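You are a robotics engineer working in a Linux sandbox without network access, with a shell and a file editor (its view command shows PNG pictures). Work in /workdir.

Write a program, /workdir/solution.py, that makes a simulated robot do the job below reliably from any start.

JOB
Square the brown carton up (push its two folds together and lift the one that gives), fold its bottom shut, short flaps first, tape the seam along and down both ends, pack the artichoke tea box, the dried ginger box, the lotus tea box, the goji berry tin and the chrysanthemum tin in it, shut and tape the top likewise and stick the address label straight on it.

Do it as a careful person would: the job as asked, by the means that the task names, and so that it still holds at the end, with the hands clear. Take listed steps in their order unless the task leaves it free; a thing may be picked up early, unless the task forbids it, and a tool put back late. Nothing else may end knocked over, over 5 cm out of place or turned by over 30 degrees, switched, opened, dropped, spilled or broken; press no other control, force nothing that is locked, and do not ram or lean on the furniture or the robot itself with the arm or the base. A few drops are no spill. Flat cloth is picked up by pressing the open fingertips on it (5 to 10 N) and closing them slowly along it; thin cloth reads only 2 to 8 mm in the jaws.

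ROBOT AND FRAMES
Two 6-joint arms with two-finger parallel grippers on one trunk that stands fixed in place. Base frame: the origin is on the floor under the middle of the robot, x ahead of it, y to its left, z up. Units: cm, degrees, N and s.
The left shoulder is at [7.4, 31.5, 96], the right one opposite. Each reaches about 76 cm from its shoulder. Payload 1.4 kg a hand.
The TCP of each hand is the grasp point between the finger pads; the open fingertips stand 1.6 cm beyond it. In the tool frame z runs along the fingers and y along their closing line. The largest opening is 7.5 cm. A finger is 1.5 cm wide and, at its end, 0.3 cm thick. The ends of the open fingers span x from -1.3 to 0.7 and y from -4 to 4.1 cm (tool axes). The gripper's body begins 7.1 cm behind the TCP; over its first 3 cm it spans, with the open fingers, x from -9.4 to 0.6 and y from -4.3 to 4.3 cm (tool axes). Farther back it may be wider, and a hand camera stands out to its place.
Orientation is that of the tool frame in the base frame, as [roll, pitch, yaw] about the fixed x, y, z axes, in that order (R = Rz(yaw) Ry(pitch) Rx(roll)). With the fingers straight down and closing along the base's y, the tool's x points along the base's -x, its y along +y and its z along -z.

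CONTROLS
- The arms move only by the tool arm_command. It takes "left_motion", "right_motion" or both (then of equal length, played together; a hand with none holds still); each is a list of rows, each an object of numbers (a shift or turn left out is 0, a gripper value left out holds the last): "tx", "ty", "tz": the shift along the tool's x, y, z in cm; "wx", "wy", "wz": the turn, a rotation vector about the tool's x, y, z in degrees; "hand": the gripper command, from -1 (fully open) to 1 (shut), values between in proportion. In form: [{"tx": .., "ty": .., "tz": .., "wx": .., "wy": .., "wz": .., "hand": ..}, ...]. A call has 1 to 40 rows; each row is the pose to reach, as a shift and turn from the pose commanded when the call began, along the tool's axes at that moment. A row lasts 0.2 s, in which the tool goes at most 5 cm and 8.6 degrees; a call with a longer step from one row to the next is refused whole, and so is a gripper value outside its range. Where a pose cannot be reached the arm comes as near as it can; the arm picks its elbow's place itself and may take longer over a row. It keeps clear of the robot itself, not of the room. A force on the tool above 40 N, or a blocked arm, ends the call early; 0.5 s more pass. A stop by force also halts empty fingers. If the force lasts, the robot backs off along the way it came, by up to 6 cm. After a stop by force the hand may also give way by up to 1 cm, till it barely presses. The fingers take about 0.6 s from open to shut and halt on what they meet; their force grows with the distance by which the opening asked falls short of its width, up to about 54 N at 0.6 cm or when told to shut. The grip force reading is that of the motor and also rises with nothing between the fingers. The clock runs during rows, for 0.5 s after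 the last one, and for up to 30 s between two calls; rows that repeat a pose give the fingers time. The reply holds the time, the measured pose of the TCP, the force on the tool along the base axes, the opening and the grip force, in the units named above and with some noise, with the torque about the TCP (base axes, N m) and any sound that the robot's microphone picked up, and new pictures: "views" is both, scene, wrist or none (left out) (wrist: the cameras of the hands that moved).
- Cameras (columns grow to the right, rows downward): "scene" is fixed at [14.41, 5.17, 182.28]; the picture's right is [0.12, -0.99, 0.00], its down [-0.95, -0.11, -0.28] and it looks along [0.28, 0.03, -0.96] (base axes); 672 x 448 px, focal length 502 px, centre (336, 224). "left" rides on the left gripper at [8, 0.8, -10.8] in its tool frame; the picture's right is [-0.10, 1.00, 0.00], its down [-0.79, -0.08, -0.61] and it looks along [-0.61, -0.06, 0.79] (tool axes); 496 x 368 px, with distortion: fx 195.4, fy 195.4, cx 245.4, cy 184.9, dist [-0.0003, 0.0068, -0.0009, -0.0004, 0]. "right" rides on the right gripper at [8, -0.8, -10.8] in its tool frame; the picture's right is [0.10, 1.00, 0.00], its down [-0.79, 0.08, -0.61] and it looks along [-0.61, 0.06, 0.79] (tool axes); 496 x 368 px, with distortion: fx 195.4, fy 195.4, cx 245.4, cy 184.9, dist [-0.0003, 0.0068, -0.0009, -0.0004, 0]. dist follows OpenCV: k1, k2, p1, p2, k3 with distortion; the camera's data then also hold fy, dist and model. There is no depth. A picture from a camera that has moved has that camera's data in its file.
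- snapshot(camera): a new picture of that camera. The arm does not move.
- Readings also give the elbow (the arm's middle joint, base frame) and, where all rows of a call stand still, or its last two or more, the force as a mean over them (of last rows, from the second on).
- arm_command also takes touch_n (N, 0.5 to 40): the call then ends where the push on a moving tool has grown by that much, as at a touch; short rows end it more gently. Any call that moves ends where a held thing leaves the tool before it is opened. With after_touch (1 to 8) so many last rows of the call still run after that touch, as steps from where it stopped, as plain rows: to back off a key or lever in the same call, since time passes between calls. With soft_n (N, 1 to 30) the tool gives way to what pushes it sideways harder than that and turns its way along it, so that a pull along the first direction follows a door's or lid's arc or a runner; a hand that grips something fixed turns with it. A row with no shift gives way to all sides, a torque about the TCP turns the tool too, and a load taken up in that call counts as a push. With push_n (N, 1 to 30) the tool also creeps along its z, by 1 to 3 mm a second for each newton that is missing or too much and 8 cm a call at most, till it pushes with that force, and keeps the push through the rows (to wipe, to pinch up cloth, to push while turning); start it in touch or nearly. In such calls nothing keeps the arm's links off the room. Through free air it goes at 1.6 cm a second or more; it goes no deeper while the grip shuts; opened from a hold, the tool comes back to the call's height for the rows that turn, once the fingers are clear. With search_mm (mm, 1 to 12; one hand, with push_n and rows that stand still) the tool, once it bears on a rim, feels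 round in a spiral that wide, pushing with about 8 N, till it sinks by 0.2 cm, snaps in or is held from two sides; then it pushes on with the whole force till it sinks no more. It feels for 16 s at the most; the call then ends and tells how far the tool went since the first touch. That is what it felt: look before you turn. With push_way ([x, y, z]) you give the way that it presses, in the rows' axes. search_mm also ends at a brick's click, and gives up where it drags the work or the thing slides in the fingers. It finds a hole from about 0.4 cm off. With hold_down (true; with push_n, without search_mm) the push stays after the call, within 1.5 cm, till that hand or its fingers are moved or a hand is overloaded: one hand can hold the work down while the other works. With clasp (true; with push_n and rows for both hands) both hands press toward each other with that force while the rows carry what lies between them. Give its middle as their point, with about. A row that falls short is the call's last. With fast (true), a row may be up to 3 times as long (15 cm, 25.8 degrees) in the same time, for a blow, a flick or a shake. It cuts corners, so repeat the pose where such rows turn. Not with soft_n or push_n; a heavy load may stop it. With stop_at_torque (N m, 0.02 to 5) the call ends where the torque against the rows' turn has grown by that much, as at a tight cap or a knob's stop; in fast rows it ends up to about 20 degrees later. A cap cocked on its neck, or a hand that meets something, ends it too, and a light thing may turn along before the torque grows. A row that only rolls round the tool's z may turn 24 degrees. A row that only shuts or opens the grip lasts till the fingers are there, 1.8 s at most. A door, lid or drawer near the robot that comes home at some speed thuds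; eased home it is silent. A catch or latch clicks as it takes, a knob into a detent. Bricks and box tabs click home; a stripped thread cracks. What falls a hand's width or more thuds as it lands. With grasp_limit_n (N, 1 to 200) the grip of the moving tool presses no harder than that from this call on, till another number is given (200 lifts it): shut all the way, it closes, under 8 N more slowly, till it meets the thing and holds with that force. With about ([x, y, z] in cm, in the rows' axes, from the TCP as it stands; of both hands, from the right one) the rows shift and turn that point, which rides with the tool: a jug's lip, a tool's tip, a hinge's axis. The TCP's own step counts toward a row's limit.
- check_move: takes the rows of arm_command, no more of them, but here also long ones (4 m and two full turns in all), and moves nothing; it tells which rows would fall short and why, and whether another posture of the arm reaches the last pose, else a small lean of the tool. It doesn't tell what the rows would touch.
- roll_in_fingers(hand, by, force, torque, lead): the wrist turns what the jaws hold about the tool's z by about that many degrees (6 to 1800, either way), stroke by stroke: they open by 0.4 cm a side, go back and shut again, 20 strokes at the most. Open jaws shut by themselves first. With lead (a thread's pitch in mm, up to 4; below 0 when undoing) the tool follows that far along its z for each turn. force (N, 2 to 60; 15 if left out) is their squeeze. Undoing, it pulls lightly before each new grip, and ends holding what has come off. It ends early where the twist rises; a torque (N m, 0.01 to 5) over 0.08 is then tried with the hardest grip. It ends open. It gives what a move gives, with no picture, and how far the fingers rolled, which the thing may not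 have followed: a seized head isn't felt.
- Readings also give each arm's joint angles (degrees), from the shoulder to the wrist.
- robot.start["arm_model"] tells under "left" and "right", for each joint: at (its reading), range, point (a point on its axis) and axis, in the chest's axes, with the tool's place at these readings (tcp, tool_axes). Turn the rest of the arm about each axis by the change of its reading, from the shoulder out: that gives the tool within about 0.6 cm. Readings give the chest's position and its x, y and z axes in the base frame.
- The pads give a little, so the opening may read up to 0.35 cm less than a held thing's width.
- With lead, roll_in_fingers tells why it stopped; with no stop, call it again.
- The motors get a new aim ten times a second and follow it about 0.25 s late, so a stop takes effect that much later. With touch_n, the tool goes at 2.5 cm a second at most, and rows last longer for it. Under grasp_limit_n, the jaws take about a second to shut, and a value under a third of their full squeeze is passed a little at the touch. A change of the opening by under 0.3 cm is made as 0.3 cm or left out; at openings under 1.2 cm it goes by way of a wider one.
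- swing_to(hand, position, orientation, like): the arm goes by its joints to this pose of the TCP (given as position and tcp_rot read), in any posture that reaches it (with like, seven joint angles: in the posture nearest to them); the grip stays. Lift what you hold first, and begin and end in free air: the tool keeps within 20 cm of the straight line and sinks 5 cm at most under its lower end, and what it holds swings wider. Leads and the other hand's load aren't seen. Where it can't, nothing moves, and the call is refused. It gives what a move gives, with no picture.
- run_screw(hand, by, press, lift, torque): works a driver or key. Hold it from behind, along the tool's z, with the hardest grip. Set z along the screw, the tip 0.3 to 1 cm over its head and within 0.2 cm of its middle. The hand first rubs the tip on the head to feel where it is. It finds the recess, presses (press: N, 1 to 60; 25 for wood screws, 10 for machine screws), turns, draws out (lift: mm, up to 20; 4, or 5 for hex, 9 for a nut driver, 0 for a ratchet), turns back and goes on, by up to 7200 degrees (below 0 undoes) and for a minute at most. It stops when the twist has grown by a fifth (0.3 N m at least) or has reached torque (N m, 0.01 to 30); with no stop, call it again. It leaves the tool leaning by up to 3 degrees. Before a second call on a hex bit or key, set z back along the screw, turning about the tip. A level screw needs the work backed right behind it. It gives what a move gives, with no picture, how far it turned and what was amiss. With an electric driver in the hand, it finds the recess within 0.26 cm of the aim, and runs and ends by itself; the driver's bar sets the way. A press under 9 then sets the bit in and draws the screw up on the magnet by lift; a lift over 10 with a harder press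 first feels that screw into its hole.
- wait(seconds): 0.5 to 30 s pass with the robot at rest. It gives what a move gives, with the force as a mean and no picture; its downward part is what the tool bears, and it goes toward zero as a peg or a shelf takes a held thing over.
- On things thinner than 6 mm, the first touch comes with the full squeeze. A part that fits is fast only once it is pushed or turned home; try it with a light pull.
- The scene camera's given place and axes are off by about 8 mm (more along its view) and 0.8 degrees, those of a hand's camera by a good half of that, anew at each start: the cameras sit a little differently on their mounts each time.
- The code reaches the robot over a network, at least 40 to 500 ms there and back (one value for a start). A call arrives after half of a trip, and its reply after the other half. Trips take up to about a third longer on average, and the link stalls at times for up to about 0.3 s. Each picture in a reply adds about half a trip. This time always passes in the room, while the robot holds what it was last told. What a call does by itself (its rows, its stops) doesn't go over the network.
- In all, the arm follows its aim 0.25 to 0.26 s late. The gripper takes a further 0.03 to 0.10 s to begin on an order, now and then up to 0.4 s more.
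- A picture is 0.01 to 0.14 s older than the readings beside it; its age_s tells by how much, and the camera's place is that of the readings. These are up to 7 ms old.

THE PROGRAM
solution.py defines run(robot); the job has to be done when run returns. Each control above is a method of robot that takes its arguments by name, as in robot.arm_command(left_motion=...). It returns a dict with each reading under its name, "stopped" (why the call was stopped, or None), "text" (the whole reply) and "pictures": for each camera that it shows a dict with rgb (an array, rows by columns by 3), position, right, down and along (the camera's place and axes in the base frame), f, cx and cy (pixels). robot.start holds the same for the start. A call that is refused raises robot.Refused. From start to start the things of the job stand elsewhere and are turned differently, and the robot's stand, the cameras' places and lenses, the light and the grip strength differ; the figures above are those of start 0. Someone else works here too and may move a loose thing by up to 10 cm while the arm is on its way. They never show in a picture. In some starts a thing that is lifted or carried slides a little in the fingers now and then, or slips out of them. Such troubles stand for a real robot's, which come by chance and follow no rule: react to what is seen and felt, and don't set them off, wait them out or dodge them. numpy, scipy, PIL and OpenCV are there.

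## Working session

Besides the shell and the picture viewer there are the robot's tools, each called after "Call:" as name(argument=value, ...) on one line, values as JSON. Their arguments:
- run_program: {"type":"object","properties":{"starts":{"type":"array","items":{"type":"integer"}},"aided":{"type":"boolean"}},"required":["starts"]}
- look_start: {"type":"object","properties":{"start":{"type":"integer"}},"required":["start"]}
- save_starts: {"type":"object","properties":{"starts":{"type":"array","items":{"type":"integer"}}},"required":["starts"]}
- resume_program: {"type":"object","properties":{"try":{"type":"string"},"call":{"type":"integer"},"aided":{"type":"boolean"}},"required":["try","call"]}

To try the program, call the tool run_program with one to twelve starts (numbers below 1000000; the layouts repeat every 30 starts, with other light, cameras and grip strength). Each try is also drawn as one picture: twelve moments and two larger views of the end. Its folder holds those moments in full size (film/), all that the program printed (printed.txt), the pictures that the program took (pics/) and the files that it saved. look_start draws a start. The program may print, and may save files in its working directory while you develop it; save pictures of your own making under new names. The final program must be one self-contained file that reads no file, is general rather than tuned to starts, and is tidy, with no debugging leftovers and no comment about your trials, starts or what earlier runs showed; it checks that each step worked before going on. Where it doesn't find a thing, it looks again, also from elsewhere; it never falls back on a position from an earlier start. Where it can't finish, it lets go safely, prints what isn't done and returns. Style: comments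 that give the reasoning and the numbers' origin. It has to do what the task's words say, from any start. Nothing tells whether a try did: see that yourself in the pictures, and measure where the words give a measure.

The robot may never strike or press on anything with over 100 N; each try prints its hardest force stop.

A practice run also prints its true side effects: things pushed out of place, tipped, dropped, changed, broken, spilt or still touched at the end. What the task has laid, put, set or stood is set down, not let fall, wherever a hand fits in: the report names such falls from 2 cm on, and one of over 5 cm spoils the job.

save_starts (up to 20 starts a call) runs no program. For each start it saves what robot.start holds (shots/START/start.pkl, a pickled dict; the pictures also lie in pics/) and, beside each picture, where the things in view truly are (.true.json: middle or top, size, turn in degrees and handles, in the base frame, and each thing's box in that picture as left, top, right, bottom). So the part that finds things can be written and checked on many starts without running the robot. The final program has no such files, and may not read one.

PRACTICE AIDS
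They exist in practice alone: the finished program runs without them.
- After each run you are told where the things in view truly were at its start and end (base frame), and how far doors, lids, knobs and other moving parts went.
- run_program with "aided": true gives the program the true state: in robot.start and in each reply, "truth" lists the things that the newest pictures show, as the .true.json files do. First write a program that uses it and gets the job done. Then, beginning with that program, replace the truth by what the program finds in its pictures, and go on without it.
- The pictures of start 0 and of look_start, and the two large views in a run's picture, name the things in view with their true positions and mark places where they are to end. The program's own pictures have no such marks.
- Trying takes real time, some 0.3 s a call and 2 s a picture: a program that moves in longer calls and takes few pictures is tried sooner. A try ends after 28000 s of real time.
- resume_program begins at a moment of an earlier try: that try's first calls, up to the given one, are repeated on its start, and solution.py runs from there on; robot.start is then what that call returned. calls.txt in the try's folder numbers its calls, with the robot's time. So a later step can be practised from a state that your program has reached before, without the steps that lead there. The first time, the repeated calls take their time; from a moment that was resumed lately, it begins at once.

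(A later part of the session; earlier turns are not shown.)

```bash
cd /workdir && cat src/d_things.py src/e_see.py src/e_truth.py; cat fk.sh tr.sh lg.sh tmp/res.py tmp/both.sh
```

```text
# ---------------------------------------------------------------- the things (sizes in cm)

TABLE = 74.0
LONG, WIDE, HIGH, FLAP, CARD = 22.0, 15.0, 10.1, 7.6, 0.35  # the carton: inside length and width, walls, flaps, card
SPRUNG = 52  # degrees that a folded long flap keeps when it is let go
FLAT = 2  # degrees between the walls of the flat carton
OUT = dict(near=-X, left=Y, far=X, right=-Y)  # its walls, as it stands before the robot
ENDS = dict(upper=1, lower=-1)


def spot(x, y, yaw):
    return Pose([x, y, TABLE], turn(yaw * Z))


def yaw_of(pose):
    return heading(pose.R[:, 0])


def hinge(wall):
    """Where a flap turns, seen from the middle of the rim. The short flaps lie one card lower."""
    return OUT[wall] * (WIDE + CARD) / 2 if wall in ('near', 'far') else OUT[wall] * (LONG + CARD) / 2 - CARD * Z


def on_flap(wall, angle, along, off=0):
    """A point so far along a flap that is folded in by an angle, and so far off its middle plane."""
    return hinge(wall) + along * (Z * cos(angle) - OUT[wall] * sin(angle)) + off * flap_normal(wall, angle)


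def flap_normal(wall, angle):
    return OUT[wall] * cos(angle) + Z * sin(angle)


class Carton:
    """The carton as twelve plates. Its own axes: x across, y along the seam, z to the upper end.
    While it lies, that end points at the robot and the far wall is on top."""

    def __init__(self, place, lying=True, shear=FLAT):
        self.place, self.lying, self.shear = place, lying, shear
        self.flaps = {(end, wall): 0.0 for end in ENDS for wall in OUT}

    def copy(self, **changes):
        twin = Carton(self.place, self.lying, self.shear)
        twin.flaps = dict(self.flaps)
        vars(twin).update(changes)
        return twin

    @property
    def shut(self):
        """With one end folded shut it cannot shear."""
        return 90 in self.flaps.values()

    @property
    def pose(self):
        if self.lying:
            return self.place @ Pose((CARD + WIDE / 2 * sin(self.shear)) * Z, turn(-90 * Y))
        return self.place + (HIGH / 2 + (CARD / 2 if self.flaps['lower', 'near'] else FLAP)) * Z

    @property
    def rim(self):
        return self.pose @ Pose(HIGH / 2 * Z)

    def rim_at(self, wall):
        """The rim's axes as one wall has them: an end wall turns with the shear."""
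        middle = Pose(OUT[wall] * LONG / 2)
        return self.rim @ middle @ Pose(R=turn((self.shear - 90) * (wall in SIDES) * Z)) @ middle.inv()

    @property
    def floor(self):
        """Under the middle of the wall that it lies on."""
        return self.place @ Pose(WIDE / 2 * cos(self.shear) * Y)

    def set_flaps(self, angle, *walls):
        self.flaps.update({('upper', wall): angle for wall in walls})

    def turn_over(self):
        """Name its parts anew once it lies with the other end toward the robot."""
        mirror = dict(near='far', far='near', left='left', right='right')
        self.flaps = {(end, wall): self.flaps['lower' if end == 'upper' else 'upper', mirror[wall]] for end, wall in self.flaps}
        self.lying = True

    def plates(self):
        """Each wall and flap as a block whose x is its outward normal."""
        slant = vec(sin(self.shear), -cos(self.shear), 0)
        plates, pose = {}, self.pose
        for wall, out in OUT.items():
            if wall in ('near', 'far'):
                normal, middle, size, width = out, out[0] * slant * WIDE / 2, (CARD, LONG, HIGH), LONG
            else:
                normal, middle, size, width = out[1] * np.cross(Z, slant), out * LONG / 2, (CARD, WIDE, HIGH - 2 * CARD), WIDE - 2 * CARD
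            own = pose @ Pose(middle + normal * CARD / 2, np.column_stack([normal, np.cross(Z, normal), Z]))
            plates[wall] = Block(own, size)
            for end, sign in ENDS.items():
                fold = Pose(sign * size[2] / 2 * Z, turn(-sign * self.flaps[end, wall] * Y))
                plates[end, wall] = Block(own @ fold @ Pose(sign * FLAP / 2 * Z), (CARD, width, FLAP))
        return plates

    def as_seen(self):
        """The same with one lid for the flaps of an end that is shut, as its seam hardly shows."""
        plates = self.plates()
        for end, sign in ENDS.items():
            if all(self.flaps[end, wall] == 90 for wall in OUT):
                plates = {key: plate for key, plate in plates.items() if key[0] != end}
                plates[end] = Block(self.pose @ Pose(sign * HIGH / 2 * Z), (WIDE + 2 * CARD, LONG + CARD, CARD))
        return plates

    def points(self):
        """Points all over it, as balls of no size."""
        grid = np.array([(0, a, b) for a in np.linspace(-1, 1, 5) for b in (-1, 1)])
        return np.vstack([np.c_[plate.pose @ (grid * plate.half), np.zeros(len(grid))] for plate in self.plates().values()])


# The tape gun's axes: from the middle of its roller, x away from the handle, y toward the roll, z along the roller.
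ROLLER_R, GUN_HALF = 1.25, 2.9
GUN_BLOCKS = [((-10.5, 5.9, 0), (10.6, 10.6, 5.8)), ((-2.1, 0.9, 0), (6.8, 4.4, 5.8)), ((-23, 3.1, 0), (13, 2.4, 3))]
GUN_BALLS = np.vstack([beads((0, 0, -1.6), (0, 0, 1.6), ROLLER_R, 2), beads((-3, 1, -1.2), (-3, 1, 1.2), 1.7, 2),
                       beads((-17, 3.1, 0), (-28.5, 3.1, 0), 1.6, 5),
                       [(-10.4 + 2.4 * cos(a), 6 + 2.4 * sin(a), 0, 3) for a in range(0, 360, 60)]])
GUN_WEIGHT, GUN_BALANCE = 4.9, vec(-15.5, 3.8, 0)

BOX, TIN = vec(7.8, 4.6, 4.0), vec(5.3, 5.3, 4.0)
GOODS = {'artichoke tea box': BOX, 'dried ginger box': BOX, 'lotus tea box': BOX, 'goji berry tin': TIN, 'chrysanthemum tin': TIN}
GRIPPED = {'tape gun': 2.2, 'address label': 0, **{name: size[1] for name, size in GOODS.items()}}  # the opening that holds each
BOARD_TOP = TABLE + 0.8  # the goods stand on a cutting board

# The label's axes: from its middle, x along it into the feeder.
LABEL = vec(11.4, 7.6, 0.04)
LABEL_TOP = TABLE + 7.5
FEEDER, FEEDER_PLACE = vec(10.7, 11.9, 7.3), Pose([2.95, 0, -3.85])

# The table's axes start at its near left corner, and the instruction board's under the middle of its foot.
TABLE_OUTLINE = [(0, 0), (0, -84.4), (32.3, -105.2), (59.8, -105.2), (59.8, 0)]
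BOARD, BOARD_LEAN = vec(0.3, 42.2, 30.4), Pose(R=turn(29 * Y)) @ Pose(15.2 * Z)

# What to keep clear of, as (pose, size) in each thing's axes. With the table go the ornament on it and the water cooler beside it.
BLOCKS = {'table': [(Pose([50, -15, 3]), (18, 20, 8)), (Pose([49, -12, 6]), (11, 12, 12)), (Pose([50, 20, 6]), (45, 34, 90))],
          'instruction board': [(BOARD_LEAN, BOARD + 1)],
          'tape gun': [(Pose(middle), size) for middle, size in GUN_BLOCKS],
          'label feeder': [(Pose(-0.4 * X), FEEDER + [1, 0, 0.4])],
          'address label': [(Pose(), LABEL + 0.4 * Z)],
          **{name: [(Pose(), size)] for name, size in GOODS.items()}}
ROBOT = [Block(Pose([4.5, 0, 87]), (24, 84, 5)), Block(Pose([0, 0, 120]), (8, 8, 70))]  # its base plate and camera mast


class World:
    """Where everything was last seen or put."""

    def __init__(self):
        self.carton = None
        self.places = {}  # of the other things, by name
        self.holder = {}  # the hand that holds a thing; its place is then in that tool's frame

    def room(self, without=()):
        """What stands on and around the table, but for the carton."""
        return ROBOT + [Block(place @ pose, size) for name, place in self.places.items()
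                        if name not in without and name not in self.holder for pose, size in BLOCKS[name]]

    def table(self):
        return Block(self.places['table'] @ Pose([30, -52, -2]), (60, 104, 4))

    def obstacles(self):
        if not self.carton:  # nothing is known yet, but nothing on the table is higher than this
            return ROBOT + [Block(Pose([60, 0, TABLE]), (80, 130, 16))]
        return self.room() + [self.table()] + list(self.carton.plates().values())

    def from_edge(self, points):
        """How far points lie inside the table's near edge and its cut right corner."""
        x, y, _ = np.moveaxis(self.places['table'].inv() @ points[..., :3], -1, 0)
        return np.minimum(x, (y + 84) * cos(32) + x * sin(32))


# ---------------------------------------------------------------- pictures

# Colours are points (log red/green, log green/blue) after white balance. Glare and print draw a colour toward grey
# and shade deepens it, so each is a sector of that plane: its direction, half its width, and its least strength.
WOOD = vec(0.30, 0.37)
COLOURS = dict(green=(131, 26, 0.15), pink=(-15, 12, 0.2), red=(16, 11, 0.45), yellow=(82, 6, 0.85), orange=(63, 6.5, 0.85))


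def soft(v):
    """A smooth step from 0 to 1 about v = 0."""
    return 0.5 + 0.5 * np.tanh(v)


class View:
    """One picture with, for each material, how much each pixel looks like it."""

    def __init__(self, name, picture, cast=(0, 0)):
        self.read = Pose(picture['position'], nearest_rotation(np.column_stack([picture[k] for k in ('right', 'down', 'along')])))
        self.f, self.centre = picture['f'], vec(picture['cx'], picture['cy'])
        self.dist = picture.get('dist', np.zeros(5))
        self.rgb = cv2.GaussianBlur(picture['rgb'].astype(np.float32), (0, 0), 0.7) + 6
        log = np.log(cv2.GaussianBlur(self.rgb, (0, 0), 0.8))
        self.light = log.mean(2) - np.percentile(log.mean(2), 97)
        self.chroma = log[..., :2] - log[..., 1:]
        self.name, self.cast, self.maps = name, cast, {}
        self.hidden = np.zeros((math.ceil(log.shape[0] / 6), math.ceil(log.shape[1] / 6)), bool)  # by the arms, in cells of 6 pixels

    def project(self, camera, points):
        """Pixels of points; those behind the camera or far outside the picture go to (-99, -99)."""
        local = camera.inv() @ points
        ahead = local[..., 2:] > 0.55 * np.linalg.norm(local[..., :2], axis=-1, keepdims=True) + 0.5
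        flat = local[..., :2] / np.where(ahead, local[..., 2:], 1e3)
        r2 = (flat ** 2).sum(-1, keepdims=True)
        k1, k2, p1, p2, k3 = self.dist
        flat = flat * (1 + r2 * (k1 + r2 * (k2 + r2 * k3)) + 2 * flat @ [[p2], [p1]]) + r2 * vec(p2, p1)
        return np.where(ahead, flat * self.f + self.centre, -99)

    def inside(self, pixels, margin=3):
        return ((pixels > margin) & (pixels < vec(*self.light.shape[::-1]) - 1 - margin)).all(-1)

    def hide(self, camera, balls, parts):
        rows, columns = np.indices(self.hidden.shape) * 6 + 2.5
        flat = (np.c_[columns.ravel(), rows.ravel()] - self.centre) / self.f
        points = camera @ np.c_[flat * (1 - self.dist[1] * (flat ** 2).sum(1, keepdims=True) ** 2), np.ones(len(flat))]
        hidden = behind_balls(balls, camera.p, points) | np.isfinite(entries(parts, camera.p, points).min(1))
        self.hidden = cv2.dilate(hidden.reshape(self.hidden.shape).astype(np.uint8), np.ones((3, 3))) > 0

    def free(self, pixels):
        cells = np.clip(pixels // 6, 0, np.array(self.hidden.shape[::-1]) - 1).astype(int)
        return ~self.hidden[cells[..., 1], cells[..., 0]]

    def colour_cast(self):
        """From the table, which is most of the brown in front of the robot, and the least yellow of it."""
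        pixels = self.project(self.read, np.array([[(x, y, TABLE) for x in range(32, 80)] for y in range(-40, 40)]))
        chroma = sample(self.chroma, pixels)[self.inside(pixels) & (sample(self.light, pixels) > -2)]
        chroma = chroma[np.linalg.norm(chroma - WOOD, axis=1) < 0.2]
        yellowness = chroma[:, 1] - chroma[:, 0]
        return np.median(chroma[yellowness <= np.percentile(yellowness, 70)], 0) - WOOD

    def map(self, material):
        if material not in self.maps:
            chroma, lit = self.chroma - self.cast, soft((self.light + 2.5) / 0.25)
            if material in ('card', 'wood'):
                yellower = cv2.GaussianBlur(chroma[..., 1] - chroma[..., 0], (0, 0), 1) - (WOOD[1] - WOOD[0])
                like = soft((0.13 - abs(yellower - 0.04)) / 0.03) * soft((chroma.sum(2) - 0.38) / 0.06) * lit
                if material == 'card':  # it is yellower than the table by 0.07, but less so in the light that the table throws back
                    like = np.maximum(like * (0.45 + 0.55 * soft((yellower - 0.03) / 0.025)), self.map('orange'))  # or it is taped
            elif material == 'white':
                like = soft((0.19 - np.linalg.norm(chroma, axis=2)) / 0.05) * soft((self.light + 0.55) / 0.2)
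            elif material in ('dark', 'finger'):
                like = np.maximum(soft((0.42 - np.linalg.norm(chroma, axis=2)) / 0.12) * soft((-0.9 - self.light) / 0.3), 1 - lit)
            else:
                hue, half, least = COLOURS[material]
                strength, off = np.linalg.norm(chroma, axis=2), abs(wrap(np.degrees(np.arctan2(chroma[..., 1], chroma[..., 0])) - hue))
                like = soft((0.05 + strength * np.radians(half - off)) / 0.04) * soft((strength - least + 0.5 * np.minimum(self.light + 1.3, 0)) / 0.08)
            self.maps[material] = like.astype(np.float32)
        return self.maps[material]


def sample(image, pixels):
    """The picture's values at a table of pixels."""
    if not pixels.size:
        return np.zeros(pixels.shape[:2] + image.shape[2:])
    return cv2.remap(image, pixels.astype(np.float32), None, cv2.INTER_LINEAR, borderMode=cv2.BORDER_REPLICATE)


class Solid:
    """A convex body in its own axes: the planes of its faces, and its edges with the faces that meet in them."""

    def __init__(self, corners):
        hull = ConvexHull(corners)
        self.planes = np.unique(hull.equations.round(4) + 0.0, axis=0)
        pairs = [(i, k, j) for i, around in enumerate(hull.neighbors) for k, j in enumerate(around)
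                 if i < j and hull.equations[i, :3] @ hull.equations[j, :3] < 0.9999]
        self.ends = hull.points[[np.delete(hull.simplices[i], k) for i, k, _ in pairs]]
        self.faces = hull.equations[[[i, j] for i, _, j in pairs]]


@functools.lru_cache(None)
def cuboid(*size):
    return Solid(np.array(list(itertools.product(*[(-s / 2, s / 2) for s in size]))))


def prism(outline, low, high):
    return Solid(np.array([(x, y, z) for x, y in outline for z in (low, high)]))


def cylinder(radius, low, high):
    return prism([(1.006 * radius * cos(a), 1.006 * radius * sin(a)) for a in range(0, 360, 15)], low, high)


# A solid at a pose. One without a material only hides what lies behind it.
Part = collections.namedtuple('Part', 'solid pose material owner', defaults=[None])


def entries(parts, eye, points):
    """Where the rays from the eye through the points enter each part, as a share of the way (inf: never)."""
    normals = np.vstack([part.solid.planes[:, :3] @ part.pose.R.T for part in parts])
    heights = np.concatenate([part.solid.planes @ np.r_[part.pose.inv() @ eye, 1] for part in parts])
    first = np.cumsum([0] + [len(part.solid.planes) for part in parts[:-1]])
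    rates = (points - eye) @ normals.T + 1e-12
    shares = -heights / rates
    enter = np.maximum.reduceat(np.where(rates < 0, shares, -np.inf), first, 1)
    leave = np.minimum.reduceat(np.where(rates > 0, shares, np.inf), first, 1)
    return np.where((enter < leave) & (enter > 0), enter, np.inf)


def behind_balls(balls, eye, points):
    rays, centres = points - eye, balls[:, :3] - eye
    along = rays / np.linalg.norm(rays, axis=1, keepdims=True) @ centres.T
    return (((centres ** 2).sum(1) - along ** 2 < balls[:, 3] ** 2) & (along > 0)).any(1)


class Outline:
    """Points on the parts' visible contours in one view, about every 6 pixels."""

    def __init__(self, view, camera, parts, everywhere=False):
        eye, rows = camera.p, []
        for k, part in enumerate(parts):
            facing = part.solid.faces @ np.r_[part.pose.inv() @ eye, 1] > 0
            contour = (facing[:, 0] != facing[:, 1]) & bool(part.material)
            ends = part.pose @ part.solid.ends[contour]
            rows.append(np.c_[ends.reshape(-1, 6), part.solid.faces[contour, :, :3].sum(1) @ part.pose.R.T, np.full(len(ends), k)])
        rows = np.vstack(rows)
        counts = np.ceil(np.linalg.norm(rows[:, 3:6] - rows[:, :3], axis=1) / 0.35).astype(int)
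        shares = np.concatenate([(np.arange(n) + 0.5) / n for n in counts])[:, None]
        rows = np.repeat(rows, counts, 0)
        points = rows[:, :3] + shares * (rows[:, 3:6] - rows[:, :3])
        pixels = view.project(camera, points)
        steps = np.linalg.norm(view.project(camera, points + (rows[:, 3:6] - rows[:, :3]) / np.repeat(counts, counts)[:, None]) - pixels, axis=1)
        keep = view.inside(pixels) & (np.diff(np.cumsum(np.minimum(steps, 6)) // 6, prepend=0) > 0)
        rows, points, pixels = rows[keep], points[keep], pixels[keep]
        outward = np.cross(rows[:, 3:6] - rows[:, :3], points - eye)
        outward *= (np.sign((outward * rows[:, 6:9]).sum(1)) / np.linalg.norm(outward, axis=1))[:, None]
        normals = (outward @ camera.R)[:, :2]
        scale = view.f / (camera.inv() @ points)[:, 2] / np.linalg.norm(normals, axis=1)  # pixels per cm
        own = rows[:, 9].astype(int)
        behind = entries(parts, eye, points + outward * (2.5 / scale)[:, None])
        keep = (behind.min(1) > 1 - 0.6 / np.linalg.norm(points - eye, axis=1)) & (entries(parts, eye, points + 0.02 * outward).min(1) > 0.995)
        materials = np.array([str(part.material) for part in parts])
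        inner = np.isfinite(behind.min(1)) & (materials[behind.argmin(1)] == materials[own])  # the same material lies behind
        keep &= np.where(materials[own] == 'finger', ~inner, view.free(pixels) | everywhere)
        self.part, self.points, self.pixels, self.outward, self.scale = own[keep], points[keep], pixels[keep], outward[keep], scale[keep]
        self.normals = (normals / np.linalg.norm(normals, axis=1, keepdims=True))[keep]
        self.material, self.inner = materials[self.part], inner[keep]

    def match(self, view, reach):
        """The four best edges in the picture across each point: their offsets in pixels, and strengths from 0 to 1."""
        steps = np.arange(-reach - 4, reach + 5)
        lines = self.pixels[:, None] + steps[:, None] * self.normals[:, None]
        aside = 1.5 * self.normals[:, None, ::-1] * [1, -1]
        colour = sum(sample(view.rgb, lines + k * aside) for k in (-1, 0, 1))
        change = (colour[:, 5:-3] - colour[:, 3:-5]) / (colour[:, 5:-3] + colour[:, 3:-5] + 60)
        contrast = np.sqrt(change.mean(2) ** 2 + 12 * change.var(2))
        slope = np.linalg.norm(colour[:, 5:-3] - colour[:, 3:-5], axis=2) * np.sqrt(contrast / (abs(change.mean(2)) + 0.3 * contrast + 1e-6))
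        like = np.zeros(lines.shape[:2])
        for material in set(self.material):
            like[self.material == material] = sample(view.map(material), lines[self.material == material])
        within, beyond = (like[:, :-8] + like[:, 1:-7] + like[:, 2:-6]) / 3, (like[:, 6:-2] + like[:, 7:-1] + like[:, 8:]) / 3
        strength = contrast ** 2 / (contrast ** 2 + 0.04 ** 2) * np.where(self.inner[:, None], 0.6 * np.maximum(within, beyond), within * (1 - 0.8 * beyond))
        before, here, after = slope[:, :-2], slope[:, 1:-1], slope[:, 2:]
        free = view.inside(lines[:, 5:-5], 1) & (view.free(lines[:, 5:-5]) | (self.material == 'finger')[:, None])
        strength = strength[:, 1:-1] * ((here >= before) & (here > after) & free)
        offsets = steps[5:-5] + 0.5 * (before - after) / np.minimum(before + after - 2 * here, -1e-6)
        best = np.argsort(-strength, 1)[:, :4]
        return np.clip(np.take_along_axis(offsets, best, 1), -reach, reach), np.take_along_axis(strength, best, 1)


# ---------------- development layer: logs against the truth, resume ----------------
import json, time, os, pickle, base64, zlib, builtins
np.set_printoptions(suppress=True, linewidth=200)
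_LOG = open('log.txt', 'w'); _DAT = open('dat.jsonl', 'w')
DEV = dict(n=0, T={}, new={}, pic=0, second='')
def note(*a):
    _LOG.write(' '.join(map(str, a)) + '\n'); _LOG.flush()
def f1(v): return '(' + ' '.join('%.1f' % x for x in v) + ')'
def dump(**kw):
    _DAT.write(json.dumps(kw, default=lambda a: a.tolist()) + '\n'); _DAT.flush()
def trace(arms, control, r):
    DEV['n'] += 1
    if r.get('clock', 0) > globals().get('LIMIT', 1500): raise RuntimeError('out of time')
    new = {t['name'].replace('brown carton ', ''): t for t in r.get('truth', [])}
    DEV['new'] = dict(DEV['new'] if control == 'snapshot' else {}, **new); DEV['T'].update(new)
    extra = [l[:260] for l in r['text'].split('\n') if l and not l.startswith(('left_', 'right_', 'chest', 'clock', 'left joints', 'right joints', 'stopped')) and 'stops so far' not in l]
    if control != 'snapshot' and (extra or r['stopped']): note('   >>', DEV['n'], (r['stopped'] or '')[:200], *extra)
    dump(n=DEV['n'], control=control, extra=extra, r={k: v for k, v in r.items() if k not in ('pictures', 'text', 'arm_model')})
def flaps():
    return ' '.join('%s=%.0f' % (''.join(w[0] for w in n.split()), t['now']) for n, t in DEV['T'].items() if 'now' in t and (n == 'back wall' and abs(t['now'] - 90) > 4 or 'flap' in n and abs(t['now']) > 5 and abs(t['now'] - 90) > 1.5))
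def carton_truth(c):
    T = DEV['T']; t = T['brown carton']; c = c.copy(); second = c.flaps['lower', 'near'] > 45
    yaw = yaw_of(c.place) + wrap(t['yaw'] + 90 - yaw_of(c.place), 180); R = turn(yaw * Z)
    for n in ('left wall', 'right wall', 'back wall'):
        if n in DEV['new'] or n in T and n == 'back wall': c.shear = 180 - T[n]['now'] if n == 'back wall' else T[n]['now']; break
    if second: c.shear = 90
    p = vec(*t['centre']) + R @ (-7.5 * cos(c.shear) * Y + (0 if c.lying else (-1 if second else 1) * (7.5 * sin(c.shear) + .175)) * X)
    c.place = spot(*p[:2], yaw)
    for wall, n in dict(left='left', right='right', near='back' if second else 'front', far='front' if second else 'back').items():
        k = '%s %s flap' % (n, 'top' if second else 'bottom')
        if k in T: c.flaps['upper', wall] = T[k]['now']
    return c
def thing_truth(name):
    t = DEV['T'].get({'tape gun': 'red tape gun'}.get(name, name))
    return t and Pose(t['centre'], turn(t['yaw'] * Z)) @ {'tape gun': Pose([14.1, -4.9, 0]), 'address label': Pose(R=turn(90 * Z))}.get(name, Pose())
def off_truth(k):
    if 'brown carton' not in DEV['T']: return ''
    t = carton_truth(k).place
    return 'D%s t%.0f' % (f1([*(k.place.inv() @ t.p)[:2], wrap(yaw_of(t) - yaw_of(k.place))]), DEV['T']['brown carton']['tilt'])
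def show(job, tag, *more):
    a, o = job.arms, '%d %s' % (DEV['n'], tag)
    for h in SIDES:
        e = a.tip(h) - a.goal[h] @ TIP
        if a.goal[h].gap(REST[h])[0] > 1: o += ' |%s%s' % (h[0], f1(job.carton.place.R.T @ e)) + (' w%.2f' % a.width(h) if .1 < a.width(h) < 7.3 else '')
    o += ' ' + off_truth(job.carton)
    for m in more:
        if m in DEV['T']: t = DEV['T'][m]; o += ' %s y%.0f t%.0f' % (f1(job.carton.place.inv() @ vec(*t['centre'])), wrap(t['yaw'] - yaw_of(job.carton.place) - 90, 180), t['tilt'])
    note(o, flaps(), *[m for m in more if m not in DEV['T']])
def show_look(job, name):
    e, c = job.eyes, job.carton; o = '%d  see %s q%.2f/%d %s' % (DEV['n'], name[:6], e.quality(name), e.seen.get(name, (0, 0))[1], DEV['second'] if DEV['second'][-1:] != '2' else '')
    if name == 'carton':
        o += ' %s sh%.0f f%s %s %s' % (f1([*c.place.p[:2], yaw_of(c.place)]), c.shear, str([round(c.flaps['upper', w]) for w in OUT]).replace(', ', ','), off_truth(c), flaps())
    elif name in job.world.holder: g = job.world.places[name] @ GUN_GRIP; o += ' slid' + f1([*g.p, *turn_of(g.R)])
    else:
        p, t = e.place(name), thing_truth(name); o += ' ' + f1([*p.p, yaw_of(p)]) + (' D' + f1([*(t.p - p.p), wrap(yaw_of(t) - yaw_of(p), 180) * (name not in TINS)]) if t else '')
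    note(o)
def film(job, *cams):
    for c in cams or ['scene']:
        trace(job.arms, 'snapshot', job.arms.robot.snapshot(camera=c)); dump(pic=c, n=DEV['n'], tag='film', expect=expected(job.world))
def expected(w):
    w = w.carton; return w and dict(p=w.place.p, yaw=yaw_of(w.place), lying=w.lying, shear=w.shear, flaps=list(w.flaps.values()))
def fake(robot): return hasattr(type(robot), 'FAKE')
#!/bin/bash
cd /workdir; (python3 tmp/fake.py $1 -v > tmp/f1.txt 2>&1 &  python3 tmp/fake.py $2 -v > tmp/f2.txt 2>&1; wait); cat tmp/f1.txt tmp/f2.txt | grep -E "^[0-9]+ t|Error|Trouble|line " | sed 's/fold_long_f/FL/g; s/put_in/PI/g; s/put_gun_bac/PG/g; s/push_folds/PF/g; s/ [A-Za-z]*:arms=[2-9][.0-9]*//g; s/ PI:l.\(10x10x6\|8x5x4\)=0[.0-9]*//g' | cut -c1-${3:-250}
#!/bin/bash
# tr.sh RUN : steps and troubles of each start
for d in runs/$1_start*; do echo -n "${d##*start}: "; grep -E "^== |TROUBLE|GAVE|Error|tape ok|^variant|label off" $d/log.txt | sed -E 's/^== ([0-9]+|end)[^:]*: call ([0-9]+), clock ([0-9]+).*/[\1 c\2 t\3]/; s/TROUBLE /!/; s/the //g; s/^variant //' | tr '\n' ' ' | sed 's/\[0 c1 t[0-9]*\] \[1 c[0-9]* t[0-9]*\] //'; echo; done
#!/bin/bash
# lg.sh run from-regex to-regex [width]
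sed -n "/$2/,/${3:-ZZZZ}/p" runs/$1/log.txt | grep -v 'moved (-\?0.[0-2] -\?0.[0-2] -\?0.[0-9])' | sed 's/ hand out of reach, approached as far as the arm can: row [0-9]*//; s/ C([^)]*)//; s/ t90//; s/ z86.6//; s/\([ (-]\)0\./\1./g; s/-\.0/0/g; s/ w\(1\.[01]\|\.27\|3.16\|2.18\)[0-9]*//g' | cut -c1-${4:-170}
"""res.py RUN:STEP ... -> tmp/r.py with the states; prints the calls to resume from"""
import sys,json
R=[]
for a in sys.argv[1:]:
    run,step=a.split(':'); f='/workdir/runs/%s/state.jsonl'%run
    import os
    d=[d for d in map(json.loads,open(f if os.path.exists(f) else '/workdir/runs/%s/dat.jsonl'%run)) if d.get('step')==int(step)][-1]
    R.append(dict(d,run=run)); print(run,d['name'],'call',d['state']['n'])
open('/workdir/tmp/r.py','w').write('\nRESUME = json.loads(%r)\n'%json.dumps(R))
#!/bin/bash
cd /workdir; f=$1; shift; (python3 tmp/$f 0 "$@" > tmp/c0.txt 2>&1 & python3 tmp/$f 1 "$@" > tmp/c1.txt 2>&1; wait); cat tmp/c0.txt tmp/c1.txt | grep -v "^replay" | cut -c1-150 | head -${N:-60}
```

```bash
cd /workdir && grep -rn "variant" old/*.py tmp/*.py exp/*.py 2>/dev/null | cut -c1-220 | head -8; ls shots | tr '\n' ' '; echo; cat tmp/smoke.py | head -40; cat src/e_fit.py | sed -n 1,140p
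```

```text
old/sol_031.py:2212:    if norm(here - key) < 1: note('variant', VARIANTS[key]); exec(VARIANTS[key], globals())
old/z_dev.py:9:def variant(robot):
tmp/v.py:7:    if norm(here - key) < 1: note('variant', VARIANTS[key]); exec(VARIANTS[key], globals())
tmp/var.py:12:    if norm(here - key) < 1: note('variant', VARIANTS[key]); exec(VARIANTS[key], globals())
exp/e10.py:2:    x = Dev(robot); V = variant(robot); K = drag(x, 3)
exp/e12.py:2:    x = Dev(robot); V = variant(robot)
exp/e3.py:6:    print('variant', V)
exp/e4.py:5:    print('variant', V)
0 1 10 11 119 12 13 14 149 15 16 17 179 18 19 2 20 209 21 22 23 239 24 25 26 269 27 28 29 299 3 329 359 4 5 59 6 7 8 89 9 
exec(open('/workdir/tmp/sol.py').read()); exec(open('/workdir/tmp/rp.py').read())
import traceback
R='031_start24'
for step in range(int(sys.argv[1]),12,2):
    try: st=state(R,step)
    except Exception: print(step,'no state'); continue
    job=resumed_job(Replay(R,st['n'],st['n']+45),st)
    try: job.attempt(job.steps()[step][1]); print(step,'done')
    except (Done,Trouble) as e: print(step,type(e).__name__,e)
    except Exception: print(step,traceback.format_exc()[-400:])


# ---------------------------------------------------------------- finding things, and the arms' own errors

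CAMERAS = ('scene', *SIDES)
GOODS_COLOURS = dict(zip(GOODS, ('green', 'orange', 'pink', 'red', 'yellow')))
SHAPES = {
    'table': [Part(prism(TABLE_OUTLINE, -2.9, 0), Pose(), 'wood'), Part(cuboid(16, 18, 6), Pose([51, -14, 3]), None)],  # with the ornament on it
    'instruction board': [Part(cuboid(*BOARD), BOARD_LEAN, 'white')],
    'tape gun': [Part(cylinder(3.8, -0.05, 0.05), Pose([-10.55, 5.85, 2.45]), 'red'), Part(cylinder(5.33, -2.4, 2.4), Pose([-10.55, 5.85, 0]), 'orange'),
                 Part(cuboid(12.9, 2, 2.85), Pose([-23, 3.1, 0]), 'red'), Part(cylinder(1.15, -0.05, 0.05), Pose(2.6 * Z), 'dark'),
                 Part(cuboid(6.8, 4.4, 4.8), Pose([-2.1, 0.9, 0]), None)],
    'label feeder': [Part(cuboid(*FEEDER), Pose(), 'dark')],
    'address label': [Part(cuboid(*LABEL), Pose(), 'white')],
    **{name: [Part(cuboid(*BOX) if size is BOX else cylinder(TIN[0] / 2, -2, 2), Pose(), GOODS_COLOURS[name])] for name, size in GOODS.items()}}
# The pointed end of a finger, from its inner face, and the rest of the hand, which hides what lies behind it.
FINGER = [(1.55, 0.6, -0.55, 0.26), (-0.7, 0.6, -2.25, 0.67), (-3.2, 0.6, -4, 1.64)]  # sections: z, x of the front and the rear, thickness
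FINGERS = [(sign, Solid(np.array([corner for z, front, rear, thick in piece for corner in ((front, 0, z), (rear, 0, z), (front, sign * thick, z))])))
           for sign in (1, -1) for piece in zip(FINGER, FINGER[1:])]
PALM, FINGER_ROOT = Part(cuboid(10.2, 11.5, 10.8), Pose([-4.3, 0, -11.7]), None), cuboid(10, 3, 3.4)


TINS = [name for name, size in GOODS.items() if size is TIN]
# Each thing's height over the table, and the turns to try in a search.
LOOSE = {'tape gun': (GUN_HALF, np.arange(-180, 180, 8)), 'address label': (LABEL_TOP - TABLE, np.arange(-84, 85, 12)),
         **{name: (BOARD_TOP - TABLE + 2, np.zeros(1) if name in TINS else np.arange(-90, 90, 15)) for name in GOODS}}
SLIDE = vec(0.5, 0.1, 0.5, 1, 3, 1)  # how a thing may sit in the fingers: their pads fix three of its six freedoms


def moved(pose, by):
    """A pose shifted (cm) and turned about its own origin (degrees)."""
    return Pose(pose.p + by[:3], turn(by[3:6]) @ pose.R)


def on_table(shift, yaw, lift=0):
    """A doubt of a thing that stands on something."""
    return vec(shift, shift, lift, 0, 0, yaw)


def carton_doubt(shift, yaw, shear=0.5, flaps=0):
    return np.r_[on_table(shift, yaw), shear, np.broadcast_to(flaps, 4)]


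class Eyes:
    """Fits the outlines of known shapes to the pictures. One Kalman filter estimates all at once: the things'
    places, how each camera sits on its mount, and what the joints' readings are off by. A hand's camera
    sees its own fingers, so it ties the true fingertips to the things."""

    def __init__(self, robot, arms, world):
        self.robot, self.arms, self.world = robot, arms, world
        self.casts = {}
        self.mount = {s: arms.read[s].inv() @ View(s, robot.start['pictures'][s]).read for s in SIDES}
        self.skew = {name: np.zeros(6) for name in CAMERAS}
        self.slots, self.cov = {}, np.zeros((0, 0))
        self.views, self.seen, self.postures, self.left_out = [], {}, {}, set()
        self.doubt('scene', (0.8, 0.8, 1.6, 0.8, 0.8, 0.8))
        for side in SIDES:
            self.doubt(side, (0.4, 0.4, 0.9, 0.5, 0.5, 0.5))
            self.doubt(side + ' arm', (1.5, 1.5, 1.8, 2.2, 2, 1.8))
        # The fingers start wide open, which tells how far away the camera sits.
        self.fit([View(s, robot.start['pictures'][s]) for s in SIDES], (14, 6, 4))

    # ------------------------------------------------------------ what is estimated

    def doubt(self, name, sigma, anew=False):
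        """Add to the uncertainty of something, or start it anew."""
        if name not in self.slots:
            self.slots[name] = len(self.cov) + np.arange(len(sigma))
            self.cov = np.pad(self.cov, (0, len(sigma)))
        slot = self.slots[name]
        if anew:
            self.settle(slot)
        self.cov[slot, slot] += np.square(sigma)

    def settle(self, slot):
        self.cov[slot], self.cov[:, slot] = 0, 0

    def nudge(self, name, by):
        if name in CAMERAS:
            self.skew[name] = self.skew[name] + by
        elif name.endswith(' arm'):
            self.arms.fault[name[:-4]] = self.arms.fault[name[:-4]] + by
        elif name == 'carton':  # as any thing, and then its shear and its upper flaps
            carton = self.world.carton
            carton.place = moved(carton.place, by)
            floor, carton.shear = carton.floor, carton.shear + by[6]
            carton.place = floor @ Pose(-WIDE / 2 * cos(carton.shear) * Y)
            for wall, angle in zip(OUT, by[7:]):
                carton.flaps['upper', wall] += angle * (carton.flaps['upper', wall] != 90)  # a shut one stays shut
        elif name in self.world.holder:
            self.world.places[name] = moved(Pose(), by) @ self.world.places[name]
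        elif name in self.world.places:
            self.world.places[name] = moved(self.world.places[name], by)

    def parts(self, name):
        world = self.world
        if name == 'carton':
            plates = world.carton.as_seen() if world.carton else {}
            return [Part(cuboid(*2 * plate.half), plate.pose, 'card', name) for key, plate in plates.items() if key not in self.left_out]
        if name in SIDES:
            place, half = self.arms.pose(name), self.arms.width(name) / 2
            shapes = [Part(solid, Pose(sign * half * Y), 'finger') for sign, solid in FINGERS] + [PALM]
            shapes += [Part(FINGER_ROOT, Pose([-4.3, sign * (half + 1.5), -4.8]), None) for sign in (1, -1)]
        else:
            place, shapes = self.place(name), SHAPES[name]
        return [Part(part.solid, place @ part.pose, part.material, name) for part in shapes]

    def camera(self, view):
        nominal = view.read if view.name == 'scene' else self.arms.pose(view.name) @ self.mount[view.name]
        return nominal @ moved(Pose(), self.skew[view.name])

    def everything(self, view):
        """Only a hand's own camera is near enough to make out its fingers."""
        return [part for name in ['carton', *self.world.places] + [view.name] * (view.name in SIDES) for part in self.parts(name)]

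    # ------------------------------------------------------------ fitting

    def take(self, *cameras):
        arms, self.views = self.arms, []
        for name in cameras:
            reply = self.robot.snapshot(camera=name)
            trace(self.arms, 'snapshot', reply); dump(pic=name, n=DEV['n'], tag='', expect=expected(self.world))  #D
            view = View(name, reply['pictures'][name])
            if name in SIDES:  # the arm may have crept since its last reading
                arms.read[name] = view.read @ self.mount[name].inv()
            if name not in self.casts:
                self.casts[name] = view.colour_cast()
            view.cast = self.casts[name]
            self.hide_arms(view)
            self.views.append(view)
        return self.views

    def hide_arms(self, view):
        arms, camera = self.arms, self.camera(view)
        balls = np.vstack([arms.chain[s].body(arms.chain[s].solve([arms.pose(s)]), hand_balls(arms.width(s)))[0] for s in SIDES if s != view.name])
        view.hide(camera, balls, [part for s in SIDES for part in self.parts(s)])

    def rates(self, view):
        """How fast each part moves past the camera with each number of the filter, as a twist about the base's origin."""
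        def frames(name):
```

```bash
cd /workdir && sed -n 140,400p src/e_fit.py
```

```text
        def frames(name):
            owners = {name, name[:-4], *(held for held, side in self.world.holder.items() if name == side + ' arm')}
            return [self.camera(view)] + [part.pose for owner in present if owner in owners for part in self.parts(owner)], owners

        parts = self.everything(view)
        present, rates = list(dict.fromkeys(part.owner for part in parts)), np.zeros((len(parts), 6, len(self.cov)))
        for name, slot in self.slots.items():
            before, owners = frames(name)
            for k in np.flatnonzero(self.cov[slot, slot]):
                step = 0.01 * np.eye(len(slot))[k]
                self.nudge(name, step)
                after, _ = frames(name)
                self.nudge(name, -step)
                spins = np.array([b.R @ a.R.T for a, b in zip(before, after)])[:, [2, 0, 1], [1, 2, 0]]
                twists = np.c_[[b.p - a.p for a, b in zip(before, after)] - np.cross(spins, [a.p for a in before]), spins] / 0.01
                rates[[part.owner in owners for part in parts], :, slot[k]] = twists[1:]
                rates[:, :, slot[k]] -= twists[0]
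        return rates

    def measure(self, view, rates, reach):
        """For each point of the outlines: how it moves with the filter's numbers, the edges near it, and how much it counts."""
        self.hide_arms(view)
        parts = self.everything(view)
        outline = Outline(view, self.camera(view), parts)
        lever = np.c_[outline.outward, np.cross(outline.points, outline.outward)] * outline.scale[:, None]
        noise = np.hypot(0.7, 0.1 * outline.scale)  # pixels: the picture's, and a millimetre of the shapes'
        worth = 1 / (2 + np.bincount(outline.part)[outline.part] / 12)  # the points of one part err alike
        owners = np.array([part.owner for part in parts])[outline.part]
        return (np.einsum('ni,nij->nj', lever, rates[outline.part]), *outline.match(view, reach), noise, worth, owners, outline.inner)

    def fit(self, views, reaches=(26, 9, 4)):
        """Each point takes the edge that suits best, first loosely and then ever more strictly."""
        rates, total = [self.rates(view) for view in views], np.zeros(len(self.cov))
        for reach in reaches:
            slopes, offsets, strengths, noise, worth, owners, inner = map(
                np.concatenate, zip(*[self.measure(view, rate, reach) for view, rate in zip(views, rates)]))
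            spread = np.minimum(((slopes @ self.cov) * slopes).sum(1), (reach / 2.2) ** 2)
            step = np.zeros(len(total))
            for loose in (1, 1, 0.6, 0.35, 0.2, 0.1, 0.05, 0, 0):
                variance = noise ** 2 + loose * spread
                chances = strengths * np.exp(-(offsets - (slopes @ step)[:, None]) ** 2 / (3 * variance[:, None]))
                shares = chances / (0.12 + chances.sum(1, keepdims=True)) * (worth / variance)[:, None]
                gain = np.linalg.solve(np.eye(len(total)) + self.cov @ (slopes.T * shares.sum(1) @ slopes), self.cov)
                step = gain @ (slopes.T @ ((shares * offsets).sum(1) + shares.sum(1) * (slopes @ total))) - total
            total += step
            for name, slot in self.slots.items():
                self.nudge(name, step[slot])
        self.cov = (gain + gain.T) / 2
        found, counts = np.minimum(chances.max(1) / 0.35, 1), np.where(inner, 0.3, 1)
        self.seen = {name: (found @ (counts * (owners == name)), counts[owners == name].sum()) for name in set(owners)}

    def fit_all(self, views, reach=26):
        """The scene camera goes first: it errs least, and brings the hands' cameras within reach of the right edges."""
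        self.fit([view for view in views if view.name == 'scene'] or views, (reach, 5))
        self.fit(views, (max(reach, 14), 8, 4))

    def quality(self, name):
        """The share of a thing's outline that the last fit found, marked down where little of it is in view."""
        found, points = self.seen.get(name, (0, 0))
        return found / (points + 4)

    def evidence(self):
        """An outline in the right place is found to about 0.72 of its length, and one in a wrong place to about 0.38."""
        return sum(found - 0.55 * points for found, points in self.seen.values())

    def search(self, views, name, shifts, changes):
        """Move a thing to where its material lies within its outline and not beyond. Tries each change at each shift."""
        anchor, best = self.parts(name)[0].pose.p, (-np.inf, None)
        for change in changes:
            self.nudge(name, change)
            parts = self.parts(name)
            ways = shifts + (anchor - parts[0].pose.p) * (name != 'carton' and name not in self.world.holder)
            scores = np.zeros(len(ways))
            for view in views:
                camera = self.camera(view)
                outline = Outline(view, camera, parts, everywhere=True)
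                outer = np.flatnonzero(~outline.inner)
                stride = len(outer) // 50 + 1
                outer = outer[::stride]
                for material in set(outline.material[outer]):
                    pick = outer[outline.material[outer] == material]
                    within, beyond = (view.project(camera, ways[:, None] + outline.points[pick] + gap * outline.outward[pick]) for gap in (-0.8, 0.8))
                    clear = view.inside(within) & view.inside(beyond) & view.free(within) & view.free(beyond)
                    scores += stride * ((sample(view.map(material), within) ** 2 - sample(view.map(material), beyond) ** 2 - 0.2) * clear).sum(1)
            self.nudge(name, -change)
            if scores.max() > best[0]:
                best = scores.max(), change + np.pad(ways[scores.argmax()], (0, len(change) - 3))
        self.nudge(name, best[1])

    def sweep(self, views, name, angles, within=200):
        """Search the table for a thing, wherever its material shows and no other thing accounts for that."""
        part = self.parts(name)[0]
        others = [other for other in self.everything(views[0]) if other.owner not in (name, 'label feeder', 'carton') and other.material != 'wood']
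        points = self.world.places['table'] @ (grid(32, 54) + [30, -52, part.pose.p[2] - TABLE])
        shows = np.zeros(len(points), bool)
        for view in views:
            camera = self.camera(view)
            pixels = view.project(camera, points)
            like = sample(view.map(part.material), pixels.reshape(65, -1, 2))
            shows |= ((cv2.dilate(like, np.ones((3, 3))).ravel() > 0.7) & view.inside(pixels) & view.free(pixels)
                      & np.isinf(entries(others, camera.p, points).min(1)))
        for block in self.world.room(without=(name, 'label feeder')):
            shows &= block.gap(np.c_[points, np.full(len(points), 2)][:, None]) > (0 if part.material == 'orange' else -4)
        shifts, size = points[shows] - part.pose.p, len(self.slots[name])
        self.search(views, name, np.vstack([0 * X, shifts[np.linalg.norm(shifts, axis=1) < within]]), turns(angles, size))
        self.search(views, name, grid(1.5, 1.5, 0.5), turns((-6, -3, 0, 3, 6), size))

    def save(self):
        return copy.deepcopy((self.world.carton, self.world.places, self.skew, self.arms.fault, self.slots, self.cov, self.seen))

    def restore(self, state):
        self.world.carton, self.world.places, self.skew, self.arms.fault, self.slots, self.cov, self.seen = copy.deepcopy(state)

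    # ------------------------------------------------------------ looking

    def survey(self):
        """Find everything: the big things from above, which sets the hands' cameras right, and then the small
        ones in all pictures, since the arms hide some from above. Gives the names of those not found."""
        world, views = self.world, self.take(*CAMERAS)
        world.carton, world.places = None, {'table': spot(28, 50, 0)}
        self.doubt('table', on_table(2, 1.5), anew=True)
        self.search(views[:1], 'table', grid(16, 16), turns((0,)))
        middle = world.places['table'] @ Pose([25, -52, 0])
        world.places['instruction board'] = middle @ Pose(13 * X)
        self.doubt('instruction board', on_table(1.5, 4), anew=True)
        self.search(views[:1], 'instruction board', grid(12, 12), turns(range(-16, 17, 4)))
        world.carton = Carton(middle @ Pose(-9 * X))
        self.doubt('carton', carton_doubt(1.5, 5), anew=True)
        self.sweep(views[:1], 'carton', range(-48, 49, 6))
        self.fit(views[:1])
        self.fit(views[1:])
        for name, (height, _) in LOOSE.items():
            world.places[name] = middle + height * Z
            self.find(views, name)
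        self.fit(views, (12, 6, 4))
        return [name for name in ('table', 'carton', *LOOSE) if not self.sure(name)]

    def find(self, views, name, within=200):
        place = self.world.places[name]
        self.doubt(name, on_table(1.2, 8 * (name not in TINS)), anew=True)
        self.sweep(views, name, LOOSE[name][1] - (wrap(yaw_of(self.world.places[name]), 180) if name == 'address label' else 0), within)
        if name in GOODS and within < 200 and place.gap(self.world.places[name])[0] > 3:  # it may be off the cutting board now
            self.doubt(name, on_table(0, 0, 0.4))
        if name == 'address label' and abs(self.world.places[name].p[2] - LABEL_TOP) < 1:
            self.world.places['label feeder'] = self.world.places[name] @ FEEDER_PLACE
            self.doubt('label feeder', on_table(1.2, 5), anew=True)

    def sure(self, name):
        """Well matched, and by edges that fix its turn (the gun's round roll alone does not)."""
        yaw = self.slots[name][5]
        return self.quality(name) > (0.5 if name == 'carton' else 0.42) and self.cov[yaw, yaw] < (5 if name in GOODS else 2) ** 2

    def place(self, name):
        place, holder = self.world.places[name], self.world.holder.get(name)
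        return self.arms.pose(holder) @ place if holder else place

    def look(self, name, views, enough, searches, guesses=()):
        """Fit everything from where it is believed to be, first to the nearest edges and then to farther ones too, and
        again after each guess. Unless the thing then matches well enough, also after each search. Keep the best."""
        for side in SIDES:  # the joints' errors change with the posture, by up to 0.6 degrees
            posture = np.array(self.arms.reply[side + '_joint angles'])
            self.doubt(side + ' arm', np.full(6, min(0.6, 0.1 + norm(posture - self.postures.get(side, posture)) / 150)))
            self.postures[side] = posture
        before, results = self.save(), []
        for change, reach in [(None, 6), (None, 26)] + [(change, 14) for change in (*guesses, *searches)]:
            if change in searches and self.quality(name) > enough:
                break
            self.restore(before)
            if change:
                change(views)
            self.fit_all(views, reach)
            handicap = 0.035 * self.seen.get(name, (0, 0))[1] * bool(change)  # things mostly stay where they are
            results.append((self.evidence() - handicap, len(results), self.save()))
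            self.restore(max(results)[2])
        DEV['second'] = '%d/%d' % (max(results)[1], len(results))  #D

    def accept(self, name, before):
        """A fit that failed would mislead the next one."""
        if not self.sure(name):
            DEV['second'] += ' NO q%.2f %s ' % (self.quality(name), off_truth(self.world.carton) if name == 'carton' else '')  #D
            self.restore(before)
            self.seen = {}
        return self.sure(name)

    def look_at(self, name, *cameras, within=15):
        """Someone may have moved it by 10 cm."""
        self.doubt(name, on_table(0.7, 5 * (name not in TINS)))
        before = self.save()
        self.look(name, self.take(*cameras), 0.86, [lambda views: self.find(views, name, within)])
        return self.accept(name, before)

    def look_at_held(self, name, *cameras):
        slides = np.array([(x, 0, z, 0, angle, 0) for x in range(-3, 4) for z in (-1, 0, 1) for angle in range(-24, 25, 8)], float)
        self.doubt(name, SLIDE, anew=True)
        before = self.save()
        self.look(name, self.take(*cameras), 0.6, [lambda views: self.search(views, name, np.zeros((1, 3)), slides)])
        return self.accept(name, before)

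    def look_at_carton(self, others=(), scan=(), within=11):
        """others: the other states that it may be in. scan: the flaps that may stand at any angle."""
        def suppose(state, views, search=False):
            self.world.carton = state.copy()
            self.doubt('carton', carton_doubt(1, 4, 0.5 if state.shut else 3, 4), anew=True)
            if search:
                self.search(views, 'carton', grid(within, within), turns(range(-48, 49, 6), 11))
                self.search(views, 'carton', grid(1.5, 1.5, 0.5), turns((-4, -2, 0, 2, 4), 11))

        carton, guesses, before, views = self.world.carton.copy(), [], self.save(), self.take(*CAMERAS)
        if scan:
            sprung = carton.copy()
            sprung.set_flaps(SPRUNG, *[wall for wall in ('near', 'far') if wall in scan and carton.flaps['upper', wall] > 72])
            guesses = [functools.partial(self.scan_flaps, scan)] + [functools.partial(suppose, sprung)] * (sprung.flaps != carton.flaps)
        suppose(carton, views)
        self.look('carton', views, 0.62, [functools.partial(suppose, state, search=True) for state in (carton, *others)], guesses)
        best = self.world.carton.copy()
        if self.quality('carton') < 0.62 or best.place.gap(carton.place)[0] > 3:  # it has parallel edges some 2 cm apart, and the fit may have caught the wrong ones
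            suppose(best, views)
            self.look('carton', views, 0.68, [functools.partial(suppose, best.copy(place=best.place @ Pose(2.2 * out))) for out in OUT.values()])
        self.settle(self.slots['carton'][7:])  # the hands will move the flaps
        return self.accept('carton', before)

    def scan_flaps(self, walls, views):
        """Fit the carton without these flaps, and then try each at every angle."""
        def score(wall, angle):
            flaps['upper', wall], total = angle, 0
            for view in views:
                outline = Outline(view, self.camera(view), self.parts('carton'))
                offsets, strengths = outline.match(view, 6)
                total += (np.minimum((strengths * np.exp(-(offsets / 3.5) ** 2)).max(1) / 0.35, 1) - 0.5) @ np.where(outline.inner, 0.3, 1)
            return total

        self.world.carton.set_flaps(0, *walls)
        self.left_out = {('upper', wall) for wall in walls}
        self.fit_all(views, 14)
        flaps = self.world.carton.flaps
        for wall in walls:
            self.left_out.discard(('upper', wall))
            flaps['upper', wall] = max(range(-14, 91, 8), key=functools.partial(score, wall))
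        self.settle(self.slots['carton'][7:])
        self.doubt('carton', carton_doubt(0.3, 1, 0, 4))

    def shows(self, material, points, normal):
        """How much points on a surface look like a material in the last pictures; NaN where none shows them well."""
        like = np.full(len(points), np.nan)
        for view in self.views:
            camera = self.camera(view)
            pixels, rays = view.project(camera, points), camera.p - points
            shown = (view.inside(pixels) & view.free(pixels) & (rays @ normal > 0.25 * np.linalg.norm(rays, axis=1))
                     & (entries(self.everything(view), camera.p, points + 0.3 * normal).min(1) > 1))
            like = np.fmax(like, np.where(shown, sample(view.map(material), pixels[None])[0], np.nan))
        return like


def grid(span_x, span_y, step=1.0):
    return np.array([(x, y, 0) for x in np.arange(-span_x, span_x + 0.01, step) for y in np.arange(-span_y, span_y + 0.01, step)])


def turns(angles, size=6):
    return np.outer(angles, np.eye(size)[5])
```

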